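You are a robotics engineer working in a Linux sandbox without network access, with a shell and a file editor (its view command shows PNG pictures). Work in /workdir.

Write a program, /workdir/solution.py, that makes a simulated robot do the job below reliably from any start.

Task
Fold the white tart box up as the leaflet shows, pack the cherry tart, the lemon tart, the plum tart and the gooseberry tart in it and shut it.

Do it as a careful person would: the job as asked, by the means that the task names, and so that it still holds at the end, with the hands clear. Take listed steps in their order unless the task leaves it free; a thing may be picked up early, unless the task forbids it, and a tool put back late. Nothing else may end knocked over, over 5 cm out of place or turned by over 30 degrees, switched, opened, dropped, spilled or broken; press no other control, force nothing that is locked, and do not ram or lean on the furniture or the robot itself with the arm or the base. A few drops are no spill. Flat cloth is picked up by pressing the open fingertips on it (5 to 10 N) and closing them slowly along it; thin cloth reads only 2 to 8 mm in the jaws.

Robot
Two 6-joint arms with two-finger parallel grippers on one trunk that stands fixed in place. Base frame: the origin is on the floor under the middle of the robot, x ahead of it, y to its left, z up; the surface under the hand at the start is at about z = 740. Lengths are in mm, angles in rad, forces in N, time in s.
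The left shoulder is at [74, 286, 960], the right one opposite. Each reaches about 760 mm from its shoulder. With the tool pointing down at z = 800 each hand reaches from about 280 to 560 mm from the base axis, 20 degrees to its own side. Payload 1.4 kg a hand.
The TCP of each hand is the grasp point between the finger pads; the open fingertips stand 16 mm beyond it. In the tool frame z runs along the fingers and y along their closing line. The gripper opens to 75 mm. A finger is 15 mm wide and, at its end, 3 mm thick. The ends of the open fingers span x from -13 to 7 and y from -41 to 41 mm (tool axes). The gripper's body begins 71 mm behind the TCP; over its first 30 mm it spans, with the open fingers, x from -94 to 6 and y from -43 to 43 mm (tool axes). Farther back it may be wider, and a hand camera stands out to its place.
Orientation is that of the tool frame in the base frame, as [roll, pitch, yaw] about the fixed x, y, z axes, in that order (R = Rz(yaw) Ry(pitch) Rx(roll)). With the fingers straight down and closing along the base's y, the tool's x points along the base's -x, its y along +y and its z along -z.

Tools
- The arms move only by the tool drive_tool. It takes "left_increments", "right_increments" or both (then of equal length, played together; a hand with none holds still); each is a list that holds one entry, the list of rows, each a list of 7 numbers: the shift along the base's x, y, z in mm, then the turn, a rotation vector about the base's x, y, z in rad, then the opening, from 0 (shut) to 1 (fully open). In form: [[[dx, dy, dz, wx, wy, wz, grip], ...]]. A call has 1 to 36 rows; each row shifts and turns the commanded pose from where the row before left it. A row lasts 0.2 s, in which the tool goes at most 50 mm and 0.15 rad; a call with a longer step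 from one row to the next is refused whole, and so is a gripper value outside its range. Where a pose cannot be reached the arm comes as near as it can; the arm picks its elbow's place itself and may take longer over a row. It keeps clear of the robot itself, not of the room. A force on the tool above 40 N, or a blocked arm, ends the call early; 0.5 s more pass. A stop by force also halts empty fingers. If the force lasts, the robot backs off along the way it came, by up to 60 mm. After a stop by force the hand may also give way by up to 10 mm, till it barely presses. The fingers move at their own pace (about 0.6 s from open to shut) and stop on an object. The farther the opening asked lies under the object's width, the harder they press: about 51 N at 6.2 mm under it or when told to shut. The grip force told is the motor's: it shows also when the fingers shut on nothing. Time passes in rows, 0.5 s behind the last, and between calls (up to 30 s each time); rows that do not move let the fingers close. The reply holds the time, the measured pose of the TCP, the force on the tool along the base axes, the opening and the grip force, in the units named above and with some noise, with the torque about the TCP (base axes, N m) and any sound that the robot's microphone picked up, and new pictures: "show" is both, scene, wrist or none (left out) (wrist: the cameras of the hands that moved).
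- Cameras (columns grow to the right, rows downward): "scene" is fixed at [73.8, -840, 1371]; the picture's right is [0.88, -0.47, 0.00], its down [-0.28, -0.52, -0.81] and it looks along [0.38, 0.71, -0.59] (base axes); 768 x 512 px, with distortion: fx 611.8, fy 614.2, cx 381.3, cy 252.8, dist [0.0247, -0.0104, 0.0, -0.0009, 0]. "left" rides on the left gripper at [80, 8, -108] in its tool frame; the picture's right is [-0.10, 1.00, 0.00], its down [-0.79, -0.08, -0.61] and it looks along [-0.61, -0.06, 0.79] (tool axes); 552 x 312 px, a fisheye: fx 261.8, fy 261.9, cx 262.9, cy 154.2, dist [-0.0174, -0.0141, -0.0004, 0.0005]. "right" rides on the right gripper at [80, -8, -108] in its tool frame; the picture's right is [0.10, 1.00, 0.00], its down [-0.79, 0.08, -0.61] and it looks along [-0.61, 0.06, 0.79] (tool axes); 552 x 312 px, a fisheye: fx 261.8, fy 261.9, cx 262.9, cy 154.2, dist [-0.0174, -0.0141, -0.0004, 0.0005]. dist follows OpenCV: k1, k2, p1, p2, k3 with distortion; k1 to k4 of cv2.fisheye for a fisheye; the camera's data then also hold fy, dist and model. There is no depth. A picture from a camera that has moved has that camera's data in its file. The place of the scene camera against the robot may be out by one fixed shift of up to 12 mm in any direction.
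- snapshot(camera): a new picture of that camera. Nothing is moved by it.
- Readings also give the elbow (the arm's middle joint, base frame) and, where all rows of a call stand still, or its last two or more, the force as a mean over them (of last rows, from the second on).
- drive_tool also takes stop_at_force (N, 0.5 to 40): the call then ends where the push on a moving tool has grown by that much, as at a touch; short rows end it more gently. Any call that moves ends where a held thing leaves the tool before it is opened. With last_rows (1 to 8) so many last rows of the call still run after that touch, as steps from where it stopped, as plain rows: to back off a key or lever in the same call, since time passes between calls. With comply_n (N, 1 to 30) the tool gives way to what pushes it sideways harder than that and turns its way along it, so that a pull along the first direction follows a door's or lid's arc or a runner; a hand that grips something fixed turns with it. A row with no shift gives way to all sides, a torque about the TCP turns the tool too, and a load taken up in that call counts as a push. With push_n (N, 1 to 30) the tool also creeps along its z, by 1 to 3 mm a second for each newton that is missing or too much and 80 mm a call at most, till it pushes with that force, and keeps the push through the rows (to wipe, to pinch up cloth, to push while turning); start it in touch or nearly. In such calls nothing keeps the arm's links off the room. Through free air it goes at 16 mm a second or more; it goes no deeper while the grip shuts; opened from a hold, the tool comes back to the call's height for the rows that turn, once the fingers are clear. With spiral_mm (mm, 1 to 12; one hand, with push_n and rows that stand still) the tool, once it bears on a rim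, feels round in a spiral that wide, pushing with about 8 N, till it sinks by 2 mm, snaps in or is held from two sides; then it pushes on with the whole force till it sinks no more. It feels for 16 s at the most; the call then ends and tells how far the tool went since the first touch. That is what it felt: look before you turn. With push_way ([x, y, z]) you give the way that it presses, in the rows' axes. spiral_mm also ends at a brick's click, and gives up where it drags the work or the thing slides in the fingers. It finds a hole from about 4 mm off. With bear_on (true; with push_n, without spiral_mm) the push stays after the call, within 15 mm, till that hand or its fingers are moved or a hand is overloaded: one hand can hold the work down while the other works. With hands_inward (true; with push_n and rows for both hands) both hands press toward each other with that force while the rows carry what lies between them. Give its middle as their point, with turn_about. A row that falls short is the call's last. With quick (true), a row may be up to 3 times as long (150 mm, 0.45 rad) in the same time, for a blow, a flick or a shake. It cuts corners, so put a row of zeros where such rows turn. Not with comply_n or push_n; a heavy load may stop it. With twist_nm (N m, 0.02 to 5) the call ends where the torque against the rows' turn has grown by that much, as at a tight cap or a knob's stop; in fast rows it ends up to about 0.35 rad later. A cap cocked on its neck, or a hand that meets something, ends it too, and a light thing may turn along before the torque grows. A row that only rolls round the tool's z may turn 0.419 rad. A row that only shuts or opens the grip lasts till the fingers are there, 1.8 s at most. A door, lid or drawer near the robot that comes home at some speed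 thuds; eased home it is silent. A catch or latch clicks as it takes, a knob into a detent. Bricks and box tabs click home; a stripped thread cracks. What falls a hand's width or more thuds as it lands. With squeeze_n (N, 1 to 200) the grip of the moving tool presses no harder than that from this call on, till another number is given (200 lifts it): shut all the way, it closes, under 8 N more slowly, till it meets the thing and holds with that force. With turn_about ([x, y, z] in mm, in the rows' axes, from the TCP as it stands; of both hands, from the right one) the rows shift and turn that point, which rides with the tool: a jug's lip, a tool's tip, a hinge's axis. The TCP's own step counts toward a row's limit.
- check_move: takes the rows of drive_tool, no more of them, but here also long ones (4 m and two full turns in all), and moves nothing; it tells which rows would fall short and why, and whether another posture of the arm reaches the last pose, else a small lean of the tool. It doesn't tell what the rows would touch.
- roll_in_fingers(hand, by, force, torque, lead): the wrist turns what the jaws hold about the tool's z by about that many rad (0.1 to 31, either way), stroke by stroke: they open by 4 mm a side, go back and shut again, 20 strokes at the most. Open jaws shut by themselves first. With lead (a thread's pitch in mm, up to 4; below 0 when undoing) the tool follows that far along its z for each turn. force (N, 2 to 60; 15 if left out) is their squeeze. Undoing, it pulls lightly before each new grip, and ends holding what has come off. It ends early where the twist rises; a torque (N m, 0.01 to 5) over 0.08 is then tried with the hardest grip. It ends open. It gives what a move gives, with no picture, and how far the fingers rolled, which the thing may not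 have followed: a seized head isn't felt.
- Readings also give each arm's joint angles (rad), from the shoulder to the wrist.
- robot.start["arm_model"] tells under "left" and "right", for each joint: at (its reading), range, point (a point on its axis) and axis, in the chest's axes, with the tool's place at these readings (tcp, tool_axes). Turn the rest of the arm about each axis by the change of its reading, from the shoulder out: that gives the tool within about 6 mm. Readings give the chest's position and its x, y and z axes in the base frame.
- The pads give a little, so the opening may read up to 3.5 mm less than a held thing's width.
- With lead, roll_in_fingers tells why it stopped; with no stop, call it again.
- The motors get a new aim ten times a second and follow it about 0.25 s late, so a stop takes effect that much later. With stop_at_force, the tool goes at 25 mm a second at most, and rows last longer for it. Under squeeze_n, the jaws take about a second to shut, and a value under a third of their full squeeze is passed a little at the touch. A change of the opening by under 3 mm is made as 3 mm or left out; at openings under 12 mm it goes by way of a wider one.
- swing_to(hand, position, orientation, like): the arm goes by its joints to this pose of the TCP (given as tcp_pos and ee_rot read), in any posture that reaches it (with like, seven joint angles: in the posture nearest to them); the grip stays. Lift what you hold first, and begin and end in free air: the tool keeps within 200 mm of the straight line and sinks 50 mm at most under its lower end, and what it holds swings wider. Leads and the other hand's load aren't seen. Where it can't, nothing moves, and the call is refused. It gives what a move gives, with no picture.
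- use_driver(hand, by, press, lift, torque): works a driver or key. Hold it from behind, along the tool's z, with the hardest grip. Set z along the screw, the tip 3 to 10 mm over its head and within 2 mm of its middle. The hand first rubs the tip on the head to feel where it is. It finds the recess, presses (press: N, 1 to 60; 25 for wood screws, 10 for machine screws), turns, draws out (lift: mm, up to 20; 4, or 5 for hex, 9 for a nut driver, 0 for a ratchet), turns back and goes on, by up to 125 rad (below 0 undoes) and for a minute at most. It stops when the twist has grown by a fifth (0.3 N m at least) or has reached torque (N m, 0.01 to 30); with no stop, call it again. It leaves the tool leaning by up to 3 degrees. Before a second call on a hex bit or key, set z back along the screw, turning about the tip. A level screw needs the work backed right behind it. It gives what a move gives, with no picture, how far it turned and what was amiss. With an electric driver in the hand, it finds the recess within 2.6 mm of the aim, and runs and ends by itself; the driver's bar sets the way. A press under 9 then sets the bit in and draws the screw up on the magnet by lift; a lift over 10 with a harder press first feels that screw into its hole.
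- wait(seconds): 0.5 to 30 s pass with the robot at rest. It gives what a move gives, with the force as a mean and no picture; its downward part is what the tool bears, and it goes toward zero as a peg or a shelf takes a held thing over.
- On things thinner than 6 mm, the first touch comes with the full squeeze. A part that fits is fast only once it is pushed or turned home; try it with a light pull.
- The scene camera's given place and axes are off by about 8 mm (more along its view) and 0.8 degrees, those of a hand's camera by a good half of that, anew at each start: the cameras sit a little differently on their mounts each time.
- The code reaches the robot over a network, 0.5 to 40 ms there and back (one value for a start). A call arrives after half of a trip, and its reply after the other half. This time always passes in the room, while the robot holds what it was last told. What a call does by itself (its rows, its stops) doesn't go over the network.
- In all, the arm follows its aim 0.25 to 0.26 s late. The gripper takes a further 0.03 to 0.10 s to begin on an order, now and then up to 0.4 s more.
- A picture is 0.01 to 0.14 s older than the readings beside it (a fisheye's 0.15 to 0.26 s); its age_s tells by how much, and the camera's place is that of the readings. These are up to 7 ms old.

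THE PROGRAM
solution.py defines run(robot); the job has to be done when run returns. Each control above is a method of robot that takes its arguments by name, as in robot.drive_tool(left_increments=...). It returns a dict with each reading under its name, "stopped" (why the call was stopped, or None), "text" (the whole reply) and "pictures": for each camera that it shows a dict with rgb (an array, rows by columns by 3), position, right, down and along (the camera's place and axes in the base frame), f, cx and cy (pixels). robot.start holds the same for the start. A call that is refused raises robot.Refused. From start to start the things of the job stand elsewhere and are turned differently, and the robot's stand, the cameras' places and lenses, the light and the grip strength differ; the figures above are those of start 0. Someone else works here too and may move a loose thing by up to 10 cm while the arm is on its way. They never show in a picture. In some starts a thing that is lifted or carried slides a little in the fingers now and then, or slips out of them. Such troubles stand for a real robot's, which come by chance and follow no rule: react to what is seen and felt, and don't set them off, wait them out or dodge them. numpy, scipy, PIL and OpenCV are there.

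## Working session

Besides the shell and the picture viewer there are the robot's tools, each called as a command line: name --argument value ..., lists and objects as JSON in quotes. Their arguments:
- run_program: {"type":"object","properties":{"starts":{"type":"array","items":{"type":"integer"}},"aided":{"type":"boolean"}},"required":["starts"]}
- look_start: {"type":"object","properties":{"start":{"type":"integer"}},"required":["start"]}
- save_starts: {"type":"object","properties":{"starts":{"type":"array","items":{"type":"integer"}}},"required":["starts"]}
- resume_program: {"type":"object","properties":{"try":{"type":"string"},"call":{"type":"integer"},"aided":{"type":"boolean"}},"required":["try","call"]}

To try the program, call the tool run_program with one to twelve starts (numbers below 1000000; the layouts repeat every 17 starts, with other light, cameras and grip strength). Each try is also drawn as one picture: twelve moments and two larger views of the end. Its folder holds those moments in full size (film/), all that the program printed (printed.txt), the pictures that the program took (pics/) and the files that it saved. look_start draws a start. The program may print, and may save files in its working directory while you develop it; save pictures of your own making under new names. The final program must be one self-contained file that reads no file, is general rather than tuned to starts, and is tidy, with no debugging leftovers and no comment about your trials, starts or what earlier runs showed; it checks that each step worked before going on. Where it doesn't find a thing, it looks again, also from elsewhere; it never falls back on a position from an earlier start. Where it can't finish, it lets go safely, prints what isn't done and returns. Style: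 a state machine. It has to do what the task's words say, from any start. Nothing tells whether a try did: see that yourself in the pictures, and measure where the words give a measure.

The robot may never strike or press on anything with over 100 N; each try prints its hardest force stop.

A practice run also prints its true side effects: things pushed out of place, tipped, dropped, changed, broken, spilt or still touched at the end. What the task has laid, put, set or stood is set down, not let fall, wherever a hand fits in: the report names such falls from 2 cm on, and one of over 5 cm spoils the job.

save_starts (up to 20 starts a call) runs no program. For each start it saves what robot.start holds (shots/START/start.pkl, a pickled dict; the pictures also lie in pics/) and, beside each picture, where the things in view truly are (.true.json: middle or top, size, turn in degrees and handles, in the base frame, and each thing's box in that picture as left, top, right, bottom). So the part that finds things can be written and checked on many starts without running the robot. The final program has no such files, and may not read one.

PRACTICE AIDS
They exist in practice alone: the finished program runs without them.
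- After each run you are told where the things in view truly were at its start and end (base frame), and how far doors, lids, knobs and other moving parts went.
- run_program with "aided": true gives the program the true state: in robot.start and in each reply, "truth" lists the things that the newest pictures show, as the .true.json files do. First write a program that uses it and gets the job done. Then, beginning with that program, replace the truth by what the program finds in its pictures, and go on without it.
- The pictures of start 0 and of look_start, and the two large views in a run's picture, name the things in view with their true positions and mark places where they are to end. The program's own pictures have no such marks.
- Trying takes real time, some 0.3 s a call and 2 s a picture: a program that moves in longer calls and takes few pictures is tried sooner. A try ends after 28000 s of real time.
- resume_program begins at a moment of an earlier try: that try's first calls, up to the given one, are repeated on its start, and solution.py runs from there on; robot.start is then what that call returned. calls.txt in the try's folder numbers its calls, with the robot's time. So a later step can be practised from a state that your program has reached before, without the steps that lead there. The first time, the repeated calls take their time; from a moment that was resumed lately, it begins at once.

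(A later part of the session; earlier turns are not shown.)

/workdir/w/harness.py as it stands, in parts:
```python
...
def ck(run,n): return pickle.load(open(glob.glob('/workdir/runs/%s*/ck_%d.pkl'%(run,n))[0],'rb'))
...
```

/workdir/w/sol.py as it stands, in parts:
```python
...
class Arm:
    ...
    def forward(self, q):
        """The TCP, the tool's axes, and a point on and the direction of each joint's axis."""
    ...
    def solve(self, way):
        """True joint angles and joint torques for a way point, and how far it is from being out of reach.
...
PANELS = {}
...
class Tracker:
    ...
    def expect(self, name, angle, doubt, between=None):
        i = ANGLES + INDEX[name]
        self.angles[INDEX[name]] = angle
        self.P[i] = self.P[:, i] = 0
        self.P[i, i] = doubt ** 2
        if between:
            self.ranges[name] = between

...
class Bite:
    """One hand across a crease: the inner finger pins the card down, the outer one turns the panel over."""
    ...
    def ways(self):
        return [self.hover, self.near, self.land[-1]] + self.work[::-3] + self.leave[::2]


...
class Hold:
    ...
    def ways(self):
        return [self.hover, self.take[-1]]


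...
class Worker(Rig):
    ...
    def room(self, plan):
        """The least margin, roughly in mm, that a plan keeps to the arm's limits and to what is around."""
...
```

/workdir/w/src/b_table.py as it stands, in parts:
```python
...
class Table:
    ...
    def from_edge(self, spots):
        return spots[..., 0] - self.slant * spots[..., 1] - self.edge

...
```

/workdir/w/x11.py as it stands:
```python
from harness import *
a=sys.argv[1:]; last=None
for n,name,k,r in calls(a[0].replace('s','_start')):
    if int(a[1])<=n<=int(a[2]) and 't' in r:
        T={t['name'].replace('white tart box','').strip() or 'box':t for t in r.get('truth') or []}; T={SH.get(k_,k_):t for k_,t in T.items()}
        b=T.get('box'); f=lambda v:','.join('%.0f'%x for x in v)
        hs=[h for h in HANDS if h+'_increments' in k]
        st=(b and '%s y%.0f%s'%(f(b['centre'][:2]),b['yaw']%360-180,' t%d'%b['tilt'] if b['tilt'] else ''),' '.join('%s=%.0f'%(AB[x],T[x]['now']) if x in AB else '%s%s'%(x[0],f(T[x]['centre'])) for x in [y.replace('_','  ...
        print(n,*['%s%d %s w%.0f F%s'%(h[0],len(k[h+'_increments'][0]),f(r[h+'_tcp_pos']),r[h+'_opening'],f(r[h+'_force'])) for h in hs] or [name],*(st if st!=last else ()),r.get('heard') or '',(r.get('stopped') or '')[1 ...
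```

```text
truly, at the start (base frame, mm): white tart box middle [397.0, -11.0, 741.0], turned 150.0 degrees; cherry tart middle [326.0, 274.0, 750.0], turned 111.0 degrees; white tart box inside top [396.0, -13.0, 743.0], turned 150.0 degrees; lemon tart middle [484.0, 353.0, 750.0], turned 47.0 degrees; plum tart middle [375.0, -460.0, 750.0], turned 68.0 degrees; gooseberry tart middle [444.0, -302.0, 750.0], turned -10.0 degrees; white tart box back wall middle [340.0, -108.0, 741.0], turned to -0.0 degrees (shut 90.0, open 0.0); white tart box lid middle [285.0, -200.0, 741.0], turned to 0.0 degrees (shut 90.0, open 0.0); white tart box right front ear middle [361.0, 140.0, 741.0], turned to -0.0 degrees (shut 90.0, open 0.0); white tart box right side middle [304.0, 43.0, 741.0], turned to 0.0 degrees (shut 90.0, open 0.0); white tart box right lid wing middle [200.0, -154.0, 741.0], turned to 0.0 degrees (shut 90.0, open 0.0); white tart box right back ear middle [248.0, -53.0, 741.0], turned to 0.0 degrees (shut 90.0, open 0.0); white tart box left lid wing middle [367.0, -252.0, 741.0], turned to 0.0 degrees (shut 90.0, open 0.0); white tart box left back ear middle [432.0, -162.0, 741.0], turned to 0.0 degrees (shut 90.0, open 0.0); white tart box front wall middle [454.0, 86.0, 741.0], turned to -0.0 degrees (shut 90.0, open 0.0); white tart box wall top middle [468.0, 111.0, 741.0], turned to -0.0 degrees (shut 90.0, open 0.0)
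truly, at the end (base frame, mm): white tart box middle [381.0, 9.0, 741.0], turned 175.0 degrees; white tart box wall top middle [389.0, 92.0, 793.0], turned to 85.2 degrees (shut 90.0, open 0.0); white tart box front wall middle [389.0, 95.0, 767.0], turned to 89.5 degrees (shut 90.0, open 0.0); white tart box inner wall middle [388.0, 88.0, 768.0], turned to 94.0 degrees (shut 90.0, open 0.0); white tart box lid flap middle [388.0, 84.0, 771.0], turned to 87.1 degrees (shut 90.0, open 0.0); white tart box right back ear middle [321.0, -70.0, 767.0], turned to 89.6 degrees (shut 90.0, open 0.0); white tart box back wall middle [374.0, -78.0, 767.0], turned to 87.5 degrees (shut 90.0, open 0.0); white tart box right side middle [300.0, 16.0, 767.0], turned to 89.3 degrees (shut 90.0, open 0.0); white tart box right lid wing middle [304.0, 12.0, 773.0], turned to 87.9 degrees (shut 90.0, open 0.0); white tart box lid middle [381.0, 2.0, 792.0], turned to 92.5 degrees (shut 90.0, open 0.0)
truly, parts that move: white tart box back wall turns from 90 (shut) to 0 (open) degrees: -0 at the start, -0.8 to 90.5 on the way, 87.5 at the end; white tart box lid turns from 90 (shut) to 0 (open) degrees: 0 at the start, -6.2 to 92.5 on the way, 92.5 at the end; white tart box right front ear turns from 90 (shut) to 0 (open) degrees: -0 at the start, -3.8 to 151.6 on the way, 89.6 at the end; white tart box right side turns from 90 (shut) to 0 (open) degrees: 0 at the start, 0 to 136.4 on the way, 89.3 at the end; white tart box right lid wing turns from 90 (shut) to 0 (open) degrees: 0 at the start, 0 to 152.5 on the way, 87.9 at the end; white tart box right back ear turns from 90 (shut) to 0 (open) degrees: 0 at the start, -3.8 to 151.8 on the way, 89.6 at the end; white tart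 box left lid wing turns from 90 (shut) to 0 (open) degrees: 0 at the start, 0 to 164.4 on the way, 97.6 at the end; white tart box left back ear turns from 90 (shut) to 0 (open) degrees: 0 at the start, -0.6 to 151.8 on the way, 89.4 at the end
The box is folded, packed and shut.

start 242: the program ran to its end; ended at 2137 s after 1005 calls; force stops 0; side effects: none; picture: runs/128_start242/film.png
truly, at the start (base frame, mm): white tart box middle [513.0, 156.0, 741.0], turned 170.0 degrees; cherry tart middle [384.0, 476.0, 750.0], turned -158.0 degrees; white tart box inside top [512.0, 154.0, 743.0], turned 170.0 degrees; lemon tart middle [701.0, 379.0, 750.0], turned 97.0 degrees; plum tart middle [406.0, -256.0, 750.0], turned 76.0 degrees; gooseberry tart middle [349.0, -338.0, 750.0], turned -92.0 degrees; white tart box right lid wing middle [378.0, -46.0, 741.0], turned to 0.0 degrees (shut 90.0, open 0.0); white tart box right back ear middle [388.0, 64.0, 741.0], turned to 0.0 degrees (shut 90.0, open 0.0); white tart box right front ear middle [427.0, 285.0, 741.0], turned to -0.0 degrees (shut 90.0, open 0.0); white tart box right side middle [407.0, 174.0, 741.0], turned to -0.0 degrees (shut 90.0, open 0.0); white tart box lid middle [474.0, -60.0, 741.0], turned to 0.0 degrees (shut 90.0, open 0.0); white tart box lid flap middle [456.0, -161.0, 741.0], turned to 0.0 degrees (shut 90.0, open 0.0); white tart box back wall middle [493.0, 45.0, 741.0], turned to -0.0 degrees (shut 90.0, open 0.0); white tart box front wall middle [532.0, 266.0, 741.0], turned to -0.0 degrees (shut 90.0, open 0.0); white tart box wall top middle [537.0, 295.0, 741.0], turned to -0.0 degrees (shut 90.0, open 0.0); white tart box inner wall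 middle [542.0, 323.0, 741.0], turned to -0.0 degrees (shut 90.0, open 0.0)
truly, at the end (base frame, mm): white tart box middle [377.0, 28.0, 741.0], turned -178.0 degrees; white tart box wall top middle [374.0, 111.0, 793.0], turned to 88.0 degrees (shut 90.0, open 0.0); white tart box front wall middle [374.0, 114.0, 767.0], turned to 89.4 degrees (shut 90.0, open 0.0); white tart box inner wall middle [374.0, 107.0, 768.0], turned to 91.2 degrees (shut 90.0, open 0.0); white tart box lid flap middle [374.0, 103.0, 773.0], turned to 87.7 degrees (shut 90.0, open 0.0); white tart box right back ear middle [327.0, -58.0, 767.0], turned to 89.4 degrees (shut 90.0, open 0.0); white tart box back wall middle [380.0, -60.0, 767.0], turned to 87.5 degrees (shut 90.0, open 0.0); white tart box right side middle [295.0, 25.0, 767.0], turned to 89.2 degrees (shut 90.0, open 0.0); white tart box right lid wing middle [300.0, 21.0, 774.0], turned to 91.1 degrees (shut 90.0, open 0.0); white tart box lid middle [377.0, 20.0, 793.0], turned to 91.9 degrees (shut 90.0, open 0.0)
truly, parts that move: white tart box right lid wing turns from 90 (shut) to 0 (open) degrees: 0 at the start, 0 to 152.6 on the way, 91.1 at the end; white tart box right back ear turns from 90 (shut) to 0 (open) degrees: 0 at the start, -1.9 to 151.9 on the way, 89.4 at the end; white tart box right front ear turns from 90 (shut) to 0 (open) degrees: -0 at the start, -2 to 151.9 on the way, 89.6 at the end; white tart box right side turns from 90 (shut) to 0 (open) degrees: -0 at the start, -0 to 135.3 on the way, 89.2 at the end; white tart box lid turns from 90 (shut) to 0 (open) degrees: 0 at the start, -7.7 to 91.9 on the way, 91.9 at the end; white tart box lid flap turns from 90 (shut) to 0 (open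) degrees: 0 at the start, 0 to 112.1 on the way, 87.7 at the end; white tart box back wall turns from 90 (shut) to 0 (open) degrees: -0 at the start, -1.2 to 90.5 on the way, 87.5 at the end; white tart box front wall turns from 90 (shut) to 0 (open) degrees: -0 at the start, -0.1 to 90.6 on the way, 89.4 at the end
The box is folded, packed and shut.

start 243: the program ran to its end; ended at 2187 s after 1010 calls; force stops 0; side effects: none; picture: runs/128_start243/film.png
truly, at the start (base frame, mm): white tart box middle [480.0, -38.0, 741.0], turned -174.0 degrees; cherry tart middle [453.0, 383.0, 750.0], turned -130.0 degrees; white tart box inside top [480.0, -40.0, 743.0], turned -174.0 degrees; lemon tart middle [583.0, 246.0, 750.0], turned 121.0 degrees; plum tart middle [340.0, -350.0, 750.0], turned 123.0 degrees; gooseberry tart middle [588.0, -476.0, 750.0], turned -50.0 degrees; white tart box right front ear middle [362.0, 63.0, 741.0], turned to -0.0 degrees (shut 90.0, open 0.0); white tart box wall top middle [466.0, 102.0, 741.0], turned to -0.0 degrees (shut 90.0, open 0.0); white tart box inner wall middle [463.0, 131.0, 741.0], turned to -0.0 degrees (shut 90.0, open 0.0); white tart box front wall middle [469.0, 74.0, 741.0], turned to -0.0 degrees (shut 90.0, open 0.0); white tart box right side middle [373.0, -49.0, 741.0], turned to -0.0 degrees (shut 90.0, open 0.0); white tart box right back ear middle [384.0, -160.0, 741.0], turned to 0.0 degrees (shut 90.0, open 0.0); white tart box right lid wing middle [405.0, -269.0, 741.0], turned to 0.0 degrees (shut 90.0, open 0.0); white tart box left front ear middle [576.0, 84.0, 741.0], turned to -0.0 degrees (shut 90.0, open 0.0); white tart box back wall middle [491.0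, -150.0, 741.0], turned to -0.0 degrees (shut 90.0, open 0.0); white tart box lid middle [501.0, -256.0, 741.0], turned to 0.0 degrees (shut 90.0, open 0.0)
truly, at the end (base frame, mm): white tart box middle [397.0, 1.0, 741.0], turned 177.0 degrees; white tart box wall top middle [401.0, 85.0, 793.0], turned to 79.7 degrees (shut 90.0, open 0.0); white tart box front wall middle [401.0, 88.0, 767.0], turned to 89.5 degrees (shut 90.0, open 0.0); white tart box inner wall middle [401.0, 81.0, 769.0], turned to 99.4 degrees (shut 90.0, open 0.0); white tart box lid flap middle [400.0, 77.0, 770.0], turned to 86.9 degrees (shut 90.0, open 0.0); white tart box right back ear middle [339.0, -79.0, 767.0], turned to 89.8 degrees (shut 90.0, open 0.0); white tart box back wall middle [392.0, -86.0, 767.0], turned to 87.6 degrees (shut 90.0, open 0.0); white tart box right side middle [315.0, 6.0, 767.0], turned to 89.3 degrees (shut 90.0, open 0.0); white tart box right lid wing middle [320.0, 1.0, 772.0], turned to 90.2 degrees (shut 90.0, open 0.0); white tart box lid middle [396.0, -6.0, 792.0], turned to 92.8 degrees (shut 90.0, open 0.0)
truly, parts that move: white tart box right front ear turns from 90 (shut) to 0 (open) degrees: -0 at the start, -0 to 152.6 on the way, 89.6 at the end; white tart box wall top turns from 90 (shut) to 0 (open) degrees: -0 at the start, -0.1 to 81.2 on the way, 79.7 at the end; white tart box inner wall turns from 90 (shut) to 0 (open) degrees: -0 at the start, -0 to 128.7 on the way, 99.4 at the end; white tart box front wall turns from 90 (shut) to 0 (open) degrees: -0 at the start, -0.1 to 91.5 on the way, 89.5 at the end; white tart box right side turns from 90 (shut) to 0 (open) degrees: -0 at the start, -0 to 130.6 on the way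, 89.3 at the end; white tart box right back ear turns from 90 (shut) to 0 (open) degrees: 0 at the start, 0 to 151.6 on the way, 89.8 at the end; white tart box right lid wing turns from 90 (shut) to 0 (open) degrees: 0 at the start, 0 to 160 on the way, 90.2 at the end; white tart box left front ear turns from 90 (shut) to 0 (open) degrees: -0 at the start, -0 to 151.4 on the way, 89.6 at the end
The box is folded, packed and shut.

start 244: the program ran to its end; ended at 2004 s after 892 calls; force stops 0; side effects: none; picture: runs/128_start244/film.png
truly, at the start (base frame, mm): white tart box middle [347.0, 43.0, 741.0], turned 174.0 degrees; cherry tart middle [350.0, 306.0, 750.0], turned 8.0 degrees; white tart box inside top [347.0, 41.0, 743.0], turned 174.0 degrees; lemon tart middle [482.0, 314.0, 750.0], turned -10.0 degrees; plum tart middle [283.0, -355.0, 750.0], turned 31.0 degrees; gooseberry tart middle [433.0, -400.0, 750.0], turned -162.0 degrees; white tart box lid middle [325.0, -175.0, 741.0], turned to 0.0 degrees (shut 90.0, open 0.0); white tart box front wall middle [358.0, 155.0, 741.0], turned to -0.0 degrees (shut 90.0, open 0.0); white tart box left lid wing middle [421.0, -188.0, 741.0], turned to 0.0 degrees (shut 90.0, open 0.0); white tart box right side middle [241.0, 54.0, 741.0], turned to -0.0 degrees (shut 90.0, open 0.0); white tart box right front ear middle [252.0, 166.0, 741.0], turned to -0.0 degrees (shut 90.0, open 0.0); white tart box wall top middle [361.0, 183.0, 741.0], turned to -0.0 degrees (shut 90.0, open 0.0); white tart box back wall middle [336.0, -69.0, 741.0], turned to -0.0 degrees (shut 90.0, open 0.0); white tart box inner wall middle [364.0, 212.0, 741.0], turned to -0.0 degrees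 (shut 90.0, open 0.0); white tart box lid flap middle [315.0, -277.0, 741.0], turned to 0.0 degrees (shut 90.0, open 0.0); white tart box left back ear middle [442.0, -79.0, 741.0], turned to 0.0 degrees (shut 90.0, open 0.0)
truly, at the end (base frame, mm): white tart box middle [367.0, 16.0, 741.0], turned 177.0 degrees; white tart box wall top middle [372.0, 100.0, 793.0], turned to 84.3 degrees (shut 90.0, open 0.0); white tart box front wall middle [372.0, 103.0, 767.0], turned to 89.5 degrees (shut 90.0, open 0.0); white tart box inner wall middle [371.0, 96.0, 768.0], turned to 94.9 degrees (shut 90.0, open 0.0); white tart box lid flap middle [371.0, 91.0, 773.0], turned to 87.7 degrees (shut 90.0, open 0.0); white tart box right back ear middle [308.0, -64.0, 767.0], turned to 89.6 degrees (shut 90.0, open 0.0); white tart box back wall middle [361.0, -71.0, 767.0], turned to 87.5 degrees (shut 90.0, open 0.0); white tart box right side middle [285.0, 21.0, 767.0], turned to 89.2 degrees (shut 90.0, open 0.0); white tart box right lid wing middle [289.0, 17.0, 774.0], turned to 89.3 degrees (shut 90.0, open 0.0); white tart box lid middle [366.0, 9.0, 793.0], turned to 91.9 degrees (shut 90.0, open 0.0); leaflet middle [661.0, 188.0, 873.0], turned -100.0 degrees
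truly, parts that move: white tart box lid turns from 90 (shut) to 0 (open) degrees: 0 at the start, -5.2 to 91.9 on the way, 91.9 at the end; white tart box front wall turns from 90 (shut) to 0 (open) degrees: -0 at the start, -2.1 to 90.6 on the way, 89.5 at the end; white tart box left lid wing turns from 90 (shut) to 0 (open) degrees: 0 at the start, 0 to 160.8 on the way, 95.5 at the end; white tart box right side turns from 90 (shut) to 0 (open) degrees: -0 at the start, -0 to 136.4 on the way, 89.2 at the end; white tart box right front ear turns from 90 (shut) to 0 (open) degrees: -0 at the start, -3.9 to 151.9 on the way, 89.6 at the end; white tart box wall top turns from 90 (shut) to 0 (open) degrees: -0 at the start, -1.1 to 86.2 on the way, 84.3 at the end; white tart box back wall turns from 90 (shut) to 0 (open) degrees: -0 at the start, -0.8 to 90.5 on the way, 87.5 at the end; white tart box inner wall turns from 90 (shut) to 0 (open) degrees: -0 at the start, -0 to 143.4 on the way, 94.9 at the end
The box is folded, packed and shut.

start 245: the program ran to its end; ended at 2029 s after 920 calls; force stops 0; side effects: none; picture: runs/128_start245/film.png
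truly, at the start (base frame, mm): white tart box middle [479.0, 126.0, 741.0], turned -168.0 degrees; cherry tart middle [382.0, 395.0, 750.0], turned 69.0 degrees; white tart box inside top [479.0, 124.0, 743.0], turned -168.0 degrees; lemon tart middle [607.0, 351.0, 750.0], turned 92.0 degrees; plum tart middle [403.0, -309.0, 750.0], turned 112.0 degrees; gooseberry tart middle [491.0, -374.0, 750.0], turned 157.0 degrees; white tart box right back ear middle [397.0, -5.0, 741.0], turned to 0.0 degrees (shut 90.0, open 0.0); white tart box right lid wing middle [429.0, -112.0, 741.0], turned to 0.0 degrees (shut 90.0, open 0.0); white tart box right front ear middle [352.0, 215.0, 741.0], turned to -0.0 degrees (shut 90.0, open 0.0); white tart box right side middle [374.0, 104.0, 741.0], turned to -0.0 degrees (shut 90.0, open 0.0); white tart box lid middle [523.0, -89.0, 741.0], turned to 0.0 degrees (shut 90.0, open 0.0); white tart box back wall middle [502.0, 16.0, 741.0], turned to -0.0 degrees (shut 90.0, open 0.0); white tart box front wall middle [457.0, 236.0, 741.0], turned to -0.0 degrees (shut 90.0, open 0.0); white tart box wall top middle [451.0, 264.0, 741.0], turned to -0.0 degrees (shut 90.0, open 0.0); white tart box inner wall middle [445.0, 292.0, 741.0], turned to -0.0 degrees (shut 90.0, open 0.0); white tart box lid flap middle [544.0, -189.0, 741.0], turned to 0.0 degrees (shut 90.0, open 0.0)
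truly, at the end (base frame, mm): white tart box wall top middle [370.0, 94.0, 793.0], turned to 84.8 degrees (shut 90.0, open 0.0); white tart box front wall middle [370.0, 98.0, 767.0], turned to 89.5 degrees (shut 90.0, open 0.0); white tart box right back ear middle [333.0, -77.0, 767.0], turned to 89.6 degrees (shut 90.0, open 0.0); white tart box inner wall middle [371.0, 91.0, 768.0], turned to 94.4 degrees (shut 90.0, open 0.0); white tart box lid flap middle [371.0, 86.0, 771.0], turned to 87.0 degrees (shut 90.0, open 0.0); white tart box back wall middle [386.0, -76.0, 767.0], turned to 87.6 degrees (shut 90.0, open 0.0); white tart box right lid wing middle [301.0, 0.0, 772.0], turned to 88.9 degrees (shut 90.0, open 0.0); white tart box lid middle [379.0, 4.0, 792.0], turned to 92.7 degrees (shut 90.0, open 0.0); white tart box right side middle [297.0, 3.0, 767.0], turned to 89.3 degrees (shut 90.0, open 0.0)
truly, parts that move: white tart box right back ear turns from 90 (shut) to 0 (open) degrees: 0 at the start, -0.3 to 151.8 on the way, 89.6 at the end; white tart box right lid wing turns from 90 (shut) to 0 (open) degrees: 0 at the start, 0 to 157 on the way, 88.9 at the end; white tart box right front ear turns from 90 (shut) to 0 (open) degrees: -0 at the start, -0.7 to 151.3 on the way, 89.6 at the end; white tart box right side turns from 90 (shut) to 0 (open) degrees: -0 at the start, -0 to 132.5 on the way, 89.3 at the end; white tart box lid turns from 90 (shut) to 0 (open) degrees: 0 at the start, -5.2 to 92.7 on the way, 92.7 at the end; white tart box back wall turns from 90 (shut) to 0 (open) degrees: -0 at the start, -0.1 to 90.5 on the way, 87.6 at the end; white tart box front wall turns from 90 (shut) to 0 (open) degrees: -0 at the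 start, -0.5 to 90.6 on the way, 89.5 at the end; white tart box wall top turns from 90 (shut) to 0 (open) degrees: -0 at the start, -0.1 to 86.7 on the way, 84.8 at the end
The box is folded, packed and shut.

start 246: the program ran to its end; ended at 1970 s after 927 calls; force stops 0; side effects: none; picture: runs/128_start246/film.png
truly, at the start (base frame, mm): white tart box middle [358.0, -24.0, 741.0], turned 150.0 degrees; cherry tart middle [227.0, 286.0, 750.0], turned 148.0 degrees; white tart box inside top [357.0, -25.0, 743.0], turned 150.0 degrees; lemon tart middle [513.0, 181.0, 750.0], turned -129.0 degrees; plum tart middle [320.0, -409.0, 750.0], turned -8.0 degrees; gooseberry tart middle [402.0, -350.0, 750.0], turned -74.0 degrees; white tart box right side middle [265.0, 30.0, 741.0], turned to -0.0 degrees (shut 90.0, open 0.0); white tart box left lid wing middle [330.0, -265.0, 741.0], turned to 0.0 degrees (shut 90.0, open 0.0); white tart box lid middle [248.0, -214.0, 741.0], turned to 0.0 degrees (shut 90.0, open 0.0); white tart box left back ear middle [395.0, -174.0, 741.0], turned to 0.0 degrees (shut 90.0, open 0.0); white tart box right front ear middle [322.0, 127.0, 741.0], turned to -0.0 degrees (shut 90.0, open 0.0); white tart box back wall middle [302.0, -121.0, 741.0], turned to -0.0 degrees (shut 90.0, open 0.0); white tart box right back ear middle [209.0, -67.0, 741.0], turned to 0.0 degrees (shut 90.0, open 0.0); white tart box front wall middle [414.0, 73.0, 741.0], turned to -0.0 degrees (shut 90.0, open 0.0); white tart box lid flap middle [197.0, -302.0, 741.0], turned to 0.0 degrees (shut 90.0, open 0.0); white tart box wall top middle [429.0, 98.0, 741.0], turned to -0.0 degrees (shut 90.0, open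 0.0)
truly, at the end (base frame, mm): white tart box middle [379.0, 2.0, 741.0], turned 177.0 degrees; white tart box wall top middle [384.0, 85.0, 793.0], turned to 87.2 degrees (shut 90.0, open 0.0); white tart box front wall middle [384.0, 88.0, 767.0], turned to 89.4 degrees (shut 90.0, open 0.0); white tart box inner wall middle [384.0, 81.0, 768.0], turned to 92.0 degrees (shut 90.0, open 0.0); white tart box lid flap middle [384.0, 77.0, 771.0], turned to 87.2 degrees (shut 90.0, open 0.0); white tart box back wall middle [374.0, -86.0, 767.0], turned to 87.5 degrees (shut 90.0, open 0.0); white tart box right side middle [298.0, 6.0, 767.0], turned to 89.3 degrees (shut 90.0, open 0.0); white tart box right lid wing middle [302.0, 2.0, 773.0], turned to 89.9 degrees (shut 90.0, open 0.0); white tart box lid middle [379.0, -6.0, 792.0], turned to 92.5 degrees (shut 90.0, open 0.0)
truly, parts that move: white tart box right side turns from 90 (shut) to 0 (open) degrees: -0 at the start, -0 to 133.4 on the way, 89.3 at the end; white tart box left lid wing turns from 90 (shut) to 0 (open) degrees: 0 at the start, -0.1 to 155.2 on the way, 91.8 at the end; white tart box lid turns from 90 (shut) to 0 (open) degrees: 0 at the start, -6.5 to 92.5 on the way, 92.5 at the end; white tart box left back ear turns from 90 (shut) to 0 (open) degrees: 0 at the start, -2.9 to 151.1 on the way, 89.4 at the end; white tart box right front ear turns from 90 (shut) to 0 (open) degrees: -0 at the start, -0 to 151.9 on the way, 89.6 at the end; white tart box back wall turns from 90 (shut) to 0 (open) degrees: -0 at the start, -1.5 to 90.5 on the way, 87.5 at the end; white tart box right back ear turns from 90 (shut) to 0 (open) degrees: 0 at the start, -0.6 to 150.8 on the way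, 89.4 at the end; white tart box front wall turns from 90 (shut) to 0 (open) degrees: -0 at the start, -0.1 to 90.6 on the way, 89.4 at the end
The box is folded, packed and shut.

start 247: the program ran to its end; ended at 1853 s after 859 calls; force stops 0; side effects: none; picture: runs/128_start247/film.png
truly, at the start (base frame, mm): white tart box middle [417.0, 9.0, 741.0], turned -163.0 degrees; cherry tart middle [307.0, 273.0, 750.0], turned 173.0 degrees; white tart box inside top [418.0, 8.0, 743.0], turned -163.0 degrees; lemon tart middle [459.0, 341.0, 750.0], turned -108.0 degrees; plum tart middle [340.0, -315.0, 750.0], turned 61.0 degrees; gooseberry tart middle [498.0, -465.0, 750.0], turned 66.0 degrees; white tart box right back ear middle [349.0, -129.0, 741.0], turned to 0.0 degrees (shut 90.0, open 0.0); white tart box right front ear middle [282.0, 85.0, 741.0], turned to -0.0 degrees (shut 90.0, open 0.0); white tart box right side middle [315.0, -23.0, 741.0], turned to -0.0 degrees (shut 90.0, open 0.0); white tart box right lid wing middle [391.0, -232.0, 741.0], turned to 0.0 degrees (shut 90.0, open 0.0); white tart box front wall middle [384.0, 116.0, 741.0], turned to -0.0 degrees (shut 90.0, open 0.0); white tart box wall top middle [375.0, 144.0, 741.0], turned to -0.0 degrees (shut 90.0, open 0.0); white tart box inner wall middle [367.0, 171.0, 741.0], turned to -0.0 degrees (shut 90.0, open 0.0); white tart box back wall middle [451.0, -98.0, 741.0], turned to -0.0 degrees (shut 90.0, open 0.0); white tart box lid middle [483.0, -200.0, 741.0], turned to 0.0 degrees (shut 90.0, open 0.0); white tart box left front ear middle [486.0, 148.0, 741.0], turned to -0.0 degrees (shut 90.0, open 0.0)
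truly, at the end (base frame, mm): white tart box middle [368.0, -13.0, 741.0], turned 180.0 degrees; white tart box wall top middle [369.0, 71.0, 793.0], turned to 88.0 degrees (shut 90.0, open 0.0); white tart box back wall middle [368.0, -101.0, 767.0], turned to 87.6 degrees (shut 90.0, open 0.0); white tart box front wall middle [369.0, 74.0, 767.0], turned to 89.4 degrees (shut 90.0, open 0.0); white tart box inner wall middle [369.0, 67.0, 768.0], turned to 91.2 degrees (shut 90.0, open 0.0); white tart box lid flap middle [369.0, 62.0, 770.0], turned to 86.9 degrees (shut 90.0, open 0.0); white tart box lid middle [368.0, -20.0, 792.0], turned to 92.8 degrees (shut 90.0, open 0.0); white tart box right lid wing middle [291.0, -16.0, 772.0], turned to 89.2 degrees (shut 90.0, open 0.0); white tart box right side middle [286.0, -12.0, 767.0], turned to 89.3 degrees (shut 90.0, open 0.0)
truly, parts that move: white tart box right back ear turns from 90 (shut) to 0 (open) degrees: 0 at the start, -0.9 to 152 on the way, 89.5 at the end; white tart box right front ear turns from 90 (shut) to 0 (open) degrees: -0 at the start, -0.9 to 151.8 on the way, 89.6 at the end; white tart box right side turns from 90 (shut) to 0 (open) degrees: -0 at the start, -0 to 134.7 on the way, 89.3 at the end; white tart box right lid wing turns from 90 (shut) to 0 (open) degrees: 0 at the start, 0 to 157.6 on the way, 89.2 at the end; white tart box front wall turns from 90 (shut) to 0 (open) degrees: -0 at the start, -2.3 to 91.4 on the way, 89.4 at the end; white tart box wall top turns from 90 (shut) to 0 (open) degrees: -0 at the start, -1.3 to 89.9 on the way, 88 at the end; white tart box inner wall turns from 90 (shut) to 0 (open) degrees: -0 at the start, -0 to 145 on the way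, 91.2 at the end; white tart box back wall turns from 90 (shut) to 0 (open) degrees: -0 at the start, -0.5 to 90.5 on the way, 87.6 at the end
The box is folded, packed and shut.

start 248: the program ran to its end; ended at 2054 s after 942 calls; force stops 0; side effects: none; picture: runs/128_start248/film.png
truly, at the start (base frame, mm): white tart box middle [470.0, -90.0, 741.0], turned -160.0 degrees; cherry tart middle [412.0, 238.0, 750.0], turned 17.0 degrees; white tart box inside top [470.0, -92.0, 743.0], turned -160.0 degrees; lemon tart middle [570.0, 330.0, 750.0], turned -44.0 degrees; plum tart middle [409.0, -449.0, 750.0], turned -56.0 degrees; gooseberry tart middle [722.0, -441.0, 750.0], turned -77.0 degrees; white tart box right side middle [369.0, -127.0, 741.0], turned to 0.0 degrees (shut 90.0, open 0.0); white tart box right back ear middle [407.0, -232.0, 741.0], turned to 0.0 degrees (shut 90.0, open 0.0); white tart box right front ear middle [331.0, -21.0, 741.0], turned to -0.0 degrees (shut 90.0, open 0.0); white tart box inner wall middle [412.0, 69.0, 741.0], turned to -0.0 degrees (shut 90.0, open 0.0); white tart box wall top middle [422.0, 43.0, 741.0], turned to -0.0 degrees (shut 90.0, open 0.0); white tart box front wall middle [431.0, 16.0, 741.0], turned to -0.0 degrees (shut 90.0, open 0.0); white tart box back wall middle [508.0, -196.0, 741.0], turned to -0.0 degrees (shut 90.0, open 0.0); white tart box right lid wing middle [454.0, -332.0, 741.0], turned to 0.0 degrees (shut 90.0, open 0.0); white tart box left front ear middle [532.0, 52.0, 741.0], turned to -0.0 degrees (shut 90.0, open 0.0); white tart box lid middle [544.0, -296.0, 741.0], turned to 0.0 degrees (shut 90.0, open 0.0)
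truly, at the end (base frame, mm): white tart box middle [415.0, -16.0, 741.0], turned 179.0 degrees; white tart box wall top middle [416.0, 67.0, 793.0], turned to 85.1 degrees (shut 90.0, open 0.0); white tart box right back ear middle [361.0, -99.0, 767.0], turned to 89.6 degrees (shut 90.0, open 0.0); white tart box front wall middle [416.0, 71.0, 767.0], turned to 89.5 degrees (shut 90.0, open 0.0); white tart box back wall middle [414.0, -104.0, 767.0], turned to 87.6 degrees (shut 90.0, open 0.0); white tart box inner wall middle [416.0, 64.0, 768.0], turned to 94.1 degrees (shut 90.0, open 0.0); white tart box lid flap middle [416.0, 59.0, 771.0], turned to 87.1 degrees (shut 90.0, open 0.0); white tart box right lid wing middle [337.0, -19.0, 772.0], turned to 88.3 degrees (shut 90.0, open 0.0); white tart box lid middle [415.0, -23.0, 792.0], turned to 92.6 degrees (shut 90.0, open 0.0); white tart box right side middle [333.0, -15.0, 767.0], turned to 89.3 degrees (shut 90.0, open 0.0)
truly, parts that move: white tart box right side turns from 90 (shut) to 0 (open) degrees: 0 at the start, 0 to 130.8 on the way, 89.3 at the end; white tart box right back ear turns from 90 (shut) to 0 (open) degrees: 0 at the start, 0 to 151.9 on the way, 89.6 at the end; white tart box right front ear turns from 90 (shut) to 0 (open) degrees: -0 at the start, -0 to 151.7 on the way, 89.6 at the end; white tart box inner wall turns from 90 (shut) to 0 (open) degrees: -0 at the start, -0 to 100.8 on the way, 94.1 at the end; white tart box wall top turns from 90 (shut) to 0 (open) degrees: -0 at the start, -0.1 to 130.2 on the way, 85.1 at the end; white tart box front wall turns from 90 (shut) to 0 (open) degrees: -0 at the start, -0 to 90.7 on the way, 89.5 at the end; white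 tart box back wall turns from 90 (shut) to 0 (open) degrees: -0 at the start, -1 to 90.5 on the way, 87.6 at the end; white tart box right lid wing turns from 90 (shut) to 0 (open) degrees: 0 at the start, 0 to 152 on the way, 88.3 at the end
The box is folded, packed and shut.

start 249: the program ran to its end; ended at 1215 s after 541 calls; force stops 0; side effects: gk carton on the floor; picture: runs/128_start249/film.png
truly, at the start (base frame, mm): white tart box middle [456.0, 37.0, 741.0], turned -177.0 degrees; cherry tart middle [392.0, 442.0, 750.0], turned 79.0 degrees; white tart box inside top [456.0, 35.0, 743.0], turned -177.0 degrees; lemon tart middle [623.0, 300.0, 750.0], turned -90.0 degrees; plum tart middle [535.0, -403.0, 750.0], turned -133.0 degrees; gooseberry tart middle [393.0, -406.0, 750.0], turned 123.0 degrees; white tart box lid flap middle [474.0, -284.0, 741.0], turned to 0.0 degrees (shut 90.0, open 0.0); white tart box inner wall middle [447.0, 206.0, 741.0], turned to -0.0 degrees (shut 90.0, open 0.0); white tart box right lid wing middle [372.0, -191.0, 741.0], turned to 0.0 degrees (shut 90.0, open 0.0); white tart box right front ear middle [343.0, 144.0, 741.0], turned to -0.0 degrees (shut 90.0, open 0.0); white tart box wall top middle [449.0, 178.0, 741.0], turned to -0.0 degrees (shut 90.0, open 0.0); white tart box lid middle [468.0, -182.0, 741.0], turned to 0.0 degrees (shut 90.0, open 0.0); white tart box front wall middle [450.0, 149.0, 741.0], turned to -0.0 degrees (shut 90.0, open 0.0)
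truly, at the end (base frame, mm): white tart box middle [340.0, -482.0, 82.0], turned 178.0 degrees; cherry tart middle [392.0, 442.0, 750.0], turned 79.0 degrees; lemon tart middle [623.0, 300.0, 750.0], turned -90.0 degrees; plum tart middle [535.0, -403.0, 750.0], turned -133.0 degrees; gooseberry tart middle [393.0, -406.0, 750.0], turned 123.0 degrees
truly, parts that move: white tart box lid flap turns from 90 (shut) to 0 (open) degrees: 0 at the start, 0 to 0.1 on the way, 0.1 at the end; white tart box inner wall turns from 90 (shut) to 0 (open) degrees: -0 at the start, -0 to 130.2 on the way, 98.4 at the end; white tart box right lid wing turns from 90 (shut) to 0 (open) degrees: 0 at the start, 0 to 136.1 on the way, 136.1 at the end; white tart box right front ear turns from 90 (shut) to 0 (open) degrees: -0 at the start, -1.9 to 152 on the way, 89.6 at the end; white tart box wall top turns from 90 (shut) to 0 (open) degrees: -0 at the start, -0.5 to 82.3 on the way, 80.7 at the end; white tart box lid turns from 90 (shut) to 0 (open) degrees: 0 at the start, 0 to 0.1 on the way, 0 at the end; white tart box front wall turns from 90 (shut) to 0 (open) degrees: -0 at the start, -1.2 to 90.6 on the way, 89.5 at the end; white tart box right back ear turns from 90 (shut) to 0 (open) degrees: 0 at the start, -1.9 to 151.6 on the way, 90.3 at the end
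Stopped: the carton is not to be seen. Not done: fold the near wing, fold the flap, crease the back wall, raise the lid, pack the tarts, shut the lid.
```

```bash
cd /workdir/w; export OMP_NUM_THREADS=1 OPENBLAS_NUM_THREADS=1; grep -v "head pan" ../runs/128_start249/log.txt | cut -c1-200 | sed -n '/lock the front/,$p' | head -60; grep "goal" ../runs/128_start249/log.txt | cut -c1-200
```

```text
#374 t867 lock the front wall
    room 16 (near side,right,-30,42) (left,-50,-5)
    #381 r q0.76 (396 -9 y2) d(+8 +8 +1.4) ri=-0/5 in=60/54
    #388 l q0.72 (394 -9 y2) d(+10 +8 +1.3) ri=-0/5 in=60/53 NS=92/92
    #423 >>  heard: click, click
    #427 l q0.84 (394 -10 y1) d(+9 +7 +1.5) fr=90/89 ri=81/81 in=98/99 NS=89/89 FS=89/89
#427 t948 fold the far wing
    room 19 far wing(right,-208,0,5,38)
    #434 r q0.80 (394 -10 y1) d(+9 +5 +1.3)
    #441 >> stopped in row 19 (right hand): the arm was blocked (hand on something outside); the commanded pose is now the measured one 
#446 t982 fold the far wing
    #448 r q0.80 (392 -8 y0) d(+7 +6 +1.9) FW=16/19
    #455 >> stopped in row 13 (right hand): the held thing left the tool; the commanded pose is now the measured one 
#460 t1002 fold the far wing
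    #462 r q0.80 (387 -5 y-1) d(+7 +4 +0.9) FW=36/38
#469 t1045 fold the far wing
    #471 r q0.71 (386 -4 y-1) d(+9 +4 +0.4) FW=93/84!
#480 t1087 fold the far wing
    #482 r q0.68 (387 -4 y-1) d(+11 +2 +0.1) FW=97/98
#482 t1088 fold the near wing
    room 5 near wing(right,-208,0,-5,38)
    #486 r q0.78 (387 -4 y-1) d(+9 +3 +0.5)
#494 t1112 fold the near wing
    room 6 near wing(right,-258,0,-5,38)
    #498 r q0.80 (387 -4 y-1) d(+9 +3 +1.1) NW=18/20
    #507 >>  heard: thud
#507 t1161 fold the near wing
    #509 r FAIL0.11 (340 -484 y-2 tilt76) d(+56 +483 +2.1) NW=?/80
    #509 r FAIL0.12 (340 -484 y-2 tilt76) d(-14 +453 -1.9)
    UPSET in look < crease < advance
#511 t1165 find the carton again
    #516 l FAIL0.13 (340 -484 y-2 tilt76) d(-85 +623 -21.9)
    #516 r FAIL0.15 (340 -484 y-2 tilt76) d(-85 +623 -21.9)
    #521 l FAIL0.07 (340 -484 y-2 tilt76) d(-85 +623 -5.9)
    #521 r FAIL0.16 (340 -484 y-2 tilt76) d(-85 +623 -5.9)
    #526 l FAIL0.09 (340 -484 y-2 tilt76) d(-85 +623 +2.1)
    #526 r FAIL0.08 (340 -484 y-2 tilt76) d(-85 +623 +2.1)
END #538 t1208 (340 -484 y-2 tilt76) d(+56 +483 +2.1) fr=?/88 ri=?/81 in=?/99 NS=?/89 NFE=?/90 NBE=?/90 NW=?/80 FS=?/90 FFE=?/90 FBE=?/90 FW=?/98
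    goal [414.5   5.  740. ] edge 322.5 0.01 in way []
```

```bash
cd /workdir/w; export OMP_NUM_THREADS=1 OPENBLAS_NUM_THREADS=1; python x11.py 128s249 482 509 near_wing lid back | cut -c1-170; grep -v "head pan" ../runs/128_start249/log.txt | cut -c1-110 | grep -E "^#|q0" | awk '/^#/{s=$0} /q0/{p=$4" "$5" "$6; if(p!=l) print s" :: "p; l=p}' | head -30
```

```text
483 r2 452,-215,866 w75 F-0,1,0 387,-2 y-1 NW=-0 li=0 ba=-0  
484 r13 292,-219,871 w75 F0,0,1  
485 r4 292,-219,808 w75 F1,0,0  
487 r1 292,-220,806 w75 F0,1,0  
488 r2 292,-223,769 w75 F2,0,1  
489 r1 288,-221,767 w75 F0,1,0  
490 r1 288,-222,766 w75 F0,0,0  
491 r1 287,-222,767 w75 F-1,1,0  
492 r13 289,-219,754 w74 F-7,1,28  
493 r19 304,-216,777 w62 F-0,1,26 387,-1 y-1 NW=45 li=0 ba=-0  
494 r24 290,-220,834 w75 F1,0,-1 387,-2 y-1 NW=18 li=0 ba=-0  
495 r2 292,-220,868 w75 F1,0,0  
496 r6 289,-274,868 w75 F1,0,-1  
497 r4 285,-275,803 w75 F-1,-0,0  
499 r1 286,-276,802 w75 F-1,0,-1  
500 r2 286,-276,769 w75 F-0,1,0  
501 r1 289,-277,768 w75 F-1,-0,0  
502 r1 289,-276,770 w75 F0,-0,-1  
503 r1 284,-279,768 w75 F-0,0,0  
504 r10 292,-276,756 w74 F-5,0,21  
505 r22 319,-273,773 w29 F-4,1,17 381,-2 y-1 t24 NW=120 li=0 ba=-0  
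506 wait 381,-2 y-1 t23 NW=136 li=0 ba=-0  
507 r28 289,-276,831 w75 F-0,-1,-1 338,-484 y7 t74  thud 
508 r2 304,-277,821 w75 F-1,-0,0 340,-482 y-2 t76   
#0 t0 find the things :: (456 35 y3)
#59 t95 raise a side :: (457 35 y3)
#82 t157 bring the carton within reach :: (407 2 y0)
#115 t207 raise the far side :: (406 1 y0)
#129 t227 raise the far side :: (406 -3 y0)
#143 t247 raise the far side :: (396 -9 y1)
#162 t286 raise the far side :: (394 -4 y1)
#173 t328 raise the far side :: (391 -3 y1)
#188 t377 raise the near side :: (392 -3 y1)
#218 t447 fold in the far front ear :: (391 -3 y1)
#246 t516 fold in the near back ear :: (391 -4 y1)
#274 t584 fold in the near front ear :: (390 -3 y1)
#318 t708 crease the inner wall :: (390 -3 y2)
#329 t751 crease the inner wall :: (397 -9 y3)
#340 t796 crease the inner wall :: (395 -10 y2)
#342 t797 raise the front wall :: (396 -9 y2)
#374 t867 lock the front wall :: (394 -9 y2)
#374 t867 lock the front wall :: (394 -10 y1)
#446 t982 fold the far wing :: (392 -8 y0)
#460 t1002 fold the far wing :: (387 -5 y-1)
#469 t1045 fold the far wing :: (386 -4 y-1)
#480 t1087 fold the far wing :: (387 -4 y-1)
```

View /workdir/runs/128_start249/film.png

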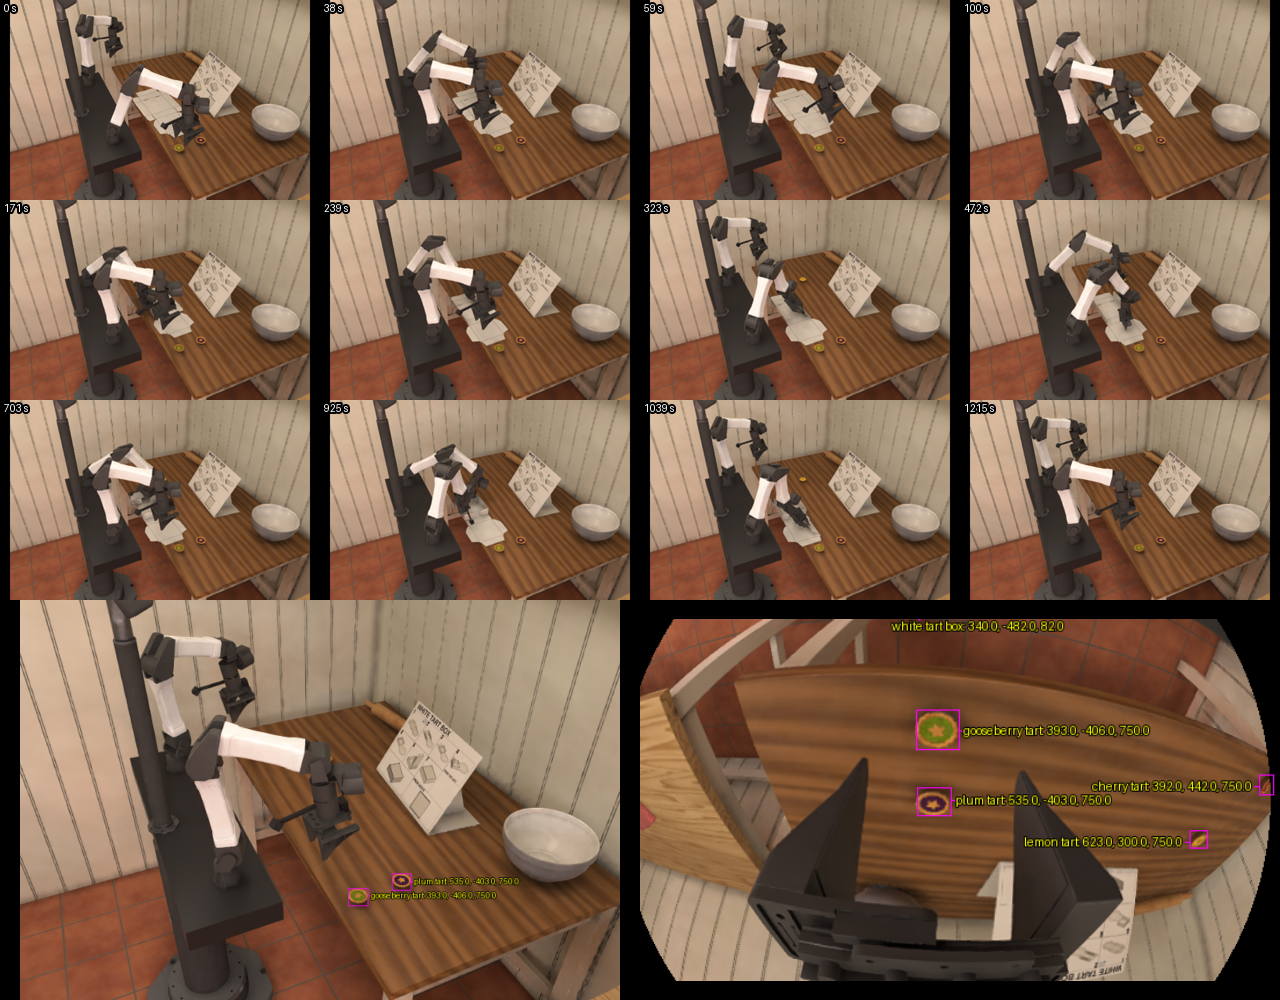

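```bash
cd /workdir/w; export OMP_NUM_THREADS=1 OPENBLAS_NUM_THREADS=1; cat src/b_table.py | sed -n 1,85p; cat > x67.py <<'E'
from harness import *
j=ck('128_start249',507); j0=ck('128_start249',494); b=j0.box; j0.box=b
p=PANELS['near wing']; print(p.hinge,p.length,p.out); print(b.origin,b.yaw,b['near wing'],j0.table.edge,j0.table.slant)
b.expect('near wing',20,1)
pl=Bite(b,'near wing','right',-258,0,-5,38); a=j0.arms['right']
for w in pl.ways(): print(w.at,w.force,round(w.opening),'edge %.0f'%j0.table.from_edge(w.at),'room %.0f'%a.solve(w)[2], 'tcp',a.forward(a.solve(w)[0]-a.offset)[0])
print(j0.room(pl), a.offset*57.3)
E
python x67.py
```

```text
# ---------------------------------------------------------------- the table and the tarts

# Tints are the logarithms of red over green and of green over blue. These are taken from the table's wood.
PASTRY = vec(0.01, 0.2)
FILLINGS = {'cherry': vec(1.2, -0.3), 'lemon': vec(-0.15, 1.0), 'plum': vec(0.45, -0.75), 'gooseberry': vec(-0.43, 0.72)}
TART_RADIUS, BASE_RADIUS, TART_HEIGHT, FILLING_HEIGHT = 26.5, 21.0, 20.0, 17.5
CELL = 6.0


def grid(xs, ys, z):
    return np.dstack([*np.meshgrid(xs, ys, indexing='ij'), np.full((len(xs), len(ys)), z)])


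def ring(step, inner, outer):
    """Weights for the mean over a ring."""
    side = np.arange(-round(outer / step) - 1, round(outer / step) + 2) * step
    r = np.hypot(side, side[:, None])
    weight = np.clip((np.minimum(r - inner, outer - r)) / step + 0.5, 0, 1)
    return np.float32(weight / weight.sum())


class Table:
    """What the cameras have shown of the table: bare wood, white things beside the carton, and the tarts' feet."""

    def __init__(self, box):
        self.box = box
        self.cells = grid(np.arange(170, 830, CELL), np.arange(-660, 661, CELL), TABLE)
        self.bare, self.white = np.zeros((2, *self.cells.shape[:2]), bool)
        self.jumps, self.pairs = np.zeros((2, *self.bare[2:].shape))
        self.edge, self.slant = self.cells[0, 0, 0], 0.0
        self.wood = {}
        self.tarts, self.packed = {}, {}
        self.upturned = set()

    def in_slots(self):
        return {name: self.box.at(spot) for name, spot in self.packed.items()}

    def feet(self):
        """The feet of all tarts whose place is known, loose or packed."""
        return {**self.tarts, **self.in_slots()}

    def tint(self, hand, view):
        if hand not in self.wood:
            self.wood[hand] = np.median(view.tint[(view.card < 0.05) & (view.hidden == 0)], 0)
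        return view.tint - self.wood[hand]

    def pixels(self, hand, view, spots):
        axes, eye = self.box.camera(hand)
        return view.project((spots - eye) @ axes)

    def chart(self, hand, view):
        pixels, tint = self.pixels(hand, view, self.cells), self.tint(hand, view)
        clear = view.sample(view.hidden, pixels, 1) < 0.1
        red, yellow = (view.sample(cv2.blur(tint[..., k], (3, 3)), pixels) for k in (0, 1))
        carton = np.zeros(clear.shape, np.uint8)
        for outline in self.box.outlines():
            cv2.fillConvexPoly(carton, np.int32((outline - self.cells[0, 0])[:, 1::-1] / CELL + 0.5), 1)
        clear &= cv2.dilate(carton, np.ones((7, 7))) == 0
        wood = clear & (np.abs(red - 0.8 * yellow) < 0.2) & (red + yellow > -0.4)
        self.bare |= wood
        self.white |= cv2.morphologyEx(np.uint8(clear & (view.sample(view.card, pixels) > 0.7)),
                                       cv2.MORPH_OPEN, np.ones((3, 3))) > 0
        self.trace_edge(wood[2:] & clear[:-2], np.hypot(red[2:] - red[:-2], yellow[2:] - yellow[:-2]) > 0.1)

    def trace_edge(self, pairs, jumps):
        """The table's near edge is the line across it along which the tint jumps from that of wood to another."""
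        self.pairs += pairs
        self.jumps += pairs & jumps
        (x, y, _), lines = np.moveaxis(self.cells[1:-1], -1, 0), [(0.45, self.cells[0, 0, 0], 0.0)]
        for slant in np.linspace(-0.06, 0.06, 13):
            strips = np.int32((x - slant * y) / CELL * 2).ravel()
            jumped, seen = (np.convolve(np.bincount(strips, count.ravel()), (1, 2, 2, 2, 1), 'same')[:int(720 / CELL)] / 8
                            for count in (self.jumps, self.pairs))
            share = jumped / (seen + 30)
            lines.append((share.max(), (share.argmax() + 0.5) * CELL / 2, slant))
        _, self.edge, self.slant = max(lines)

    def from_edge(self, spots):
        return spots[..., 0] - self.slant * spots[..., 1] - self.edge

    def from_leaflet(self, spots):
        """How far spots are from the leaflet, which leans back from its foot."""
        foot = self.white & ~self.bare & (self.cells[..., 0] > 450) & (np.abs(self.cells[..., 1]) < 450)
[ -77.5 -292.     0. ] 43.8 [-1.  0.  0.]
[396.1  -1.3 739.7] -0.4934802936609449 15.915515741053923 322.5 0.010000000000000009
[ 344.3 -258.9  787.7] [ 0. -0.  0.] 75 edge 24 room 52 tcp [ 286.8 -276.5  803.5]
[ 344.3 -258.9  753.7] [ 0. -0.  0.] 75 edge 24 room 52 tcp [ 286.3 -276.7  768.7]
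[ 336.  -258.8  742.5] [  4.2  -0.  -19. ] 75 edge 16 room 37 tcp [ 289.6 -276.8  757.7]
[ 347.7 -258.9  742.7] [  0.  -0. -19.] 17 edge 28 room 19 tcp [ 335.7 -275.7  771. ]
[ 347.7 -258.9  742.7] [  0.  -0. -19.] 24 edge 28 room 20 tcp [ 332.1 -275.6  773.8]
[ 347.7 -258.9  742.7] [  0.  -0. -19.] 37 edge 28 room 21 tcp [ 326.8 -275.4  778. ]
[ 347.7 -258.9  742.7] [  0.  -0. -19.] 46 edge 28 room 21 tcp [ 322.  -275.2  781.8]
[ 347.7 -258.9  742.7] [  0.  -0. -19.] 55 edge 28 room 28 tcp [ 310.1 -275.4  779. ]
[ 347.7 -258.9  742.7] [  2.  -0. -19.] 64 edge 28 room 33 tcp [ 299.  -276.   770.5]
[ 347.7 -258.9  742.7] [  4.2  -0.  -19. ] 64 edge 28 room 37 tcp [ 291.7 -276.8  758.7]
[ 336.6 -258.8  742.5] [  4.2  -0.  -19. ] 68 edge 17 room 37 tcp [ 291.4 -276.8  757.7]
[ 347.7 -258.9  742.7] [  0.  -0. -12.] 24 edge 28 room 32 tcp [ 332.5 -275.6  773.5]
[ 347.7 -258.9  742.7] [  0.  -0. -12.] 47 edge 28 room 33 tcp [ 323.7 -275.3  780.5]
[ 347.7 -258.9  742.7] [  0.  -0. -12.] 69 edge 28 room 37 tcp [ 306.6 -275.3  780.8]
[ 347.7 -258.9  742.7] [  2.6  -0.  -12. ] 75 edge 28 room 42 tcp [ 289.9 -276.7  758.7]
[ 347.7 -258.9  747.7] [ 0. -0.  0.] 75 edge 28 room 52 tcp [ 289.9 -276.7  763.7]
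[ 344.3 -258.9  814.7] [ 0. -0.  0.] 75 edge 24 room 52 tcp [ 287.  -276.5  830.3]
7.128001829398784 [ 2.  -0.1 -0.4 -3.1  1.5 -3.7]
```

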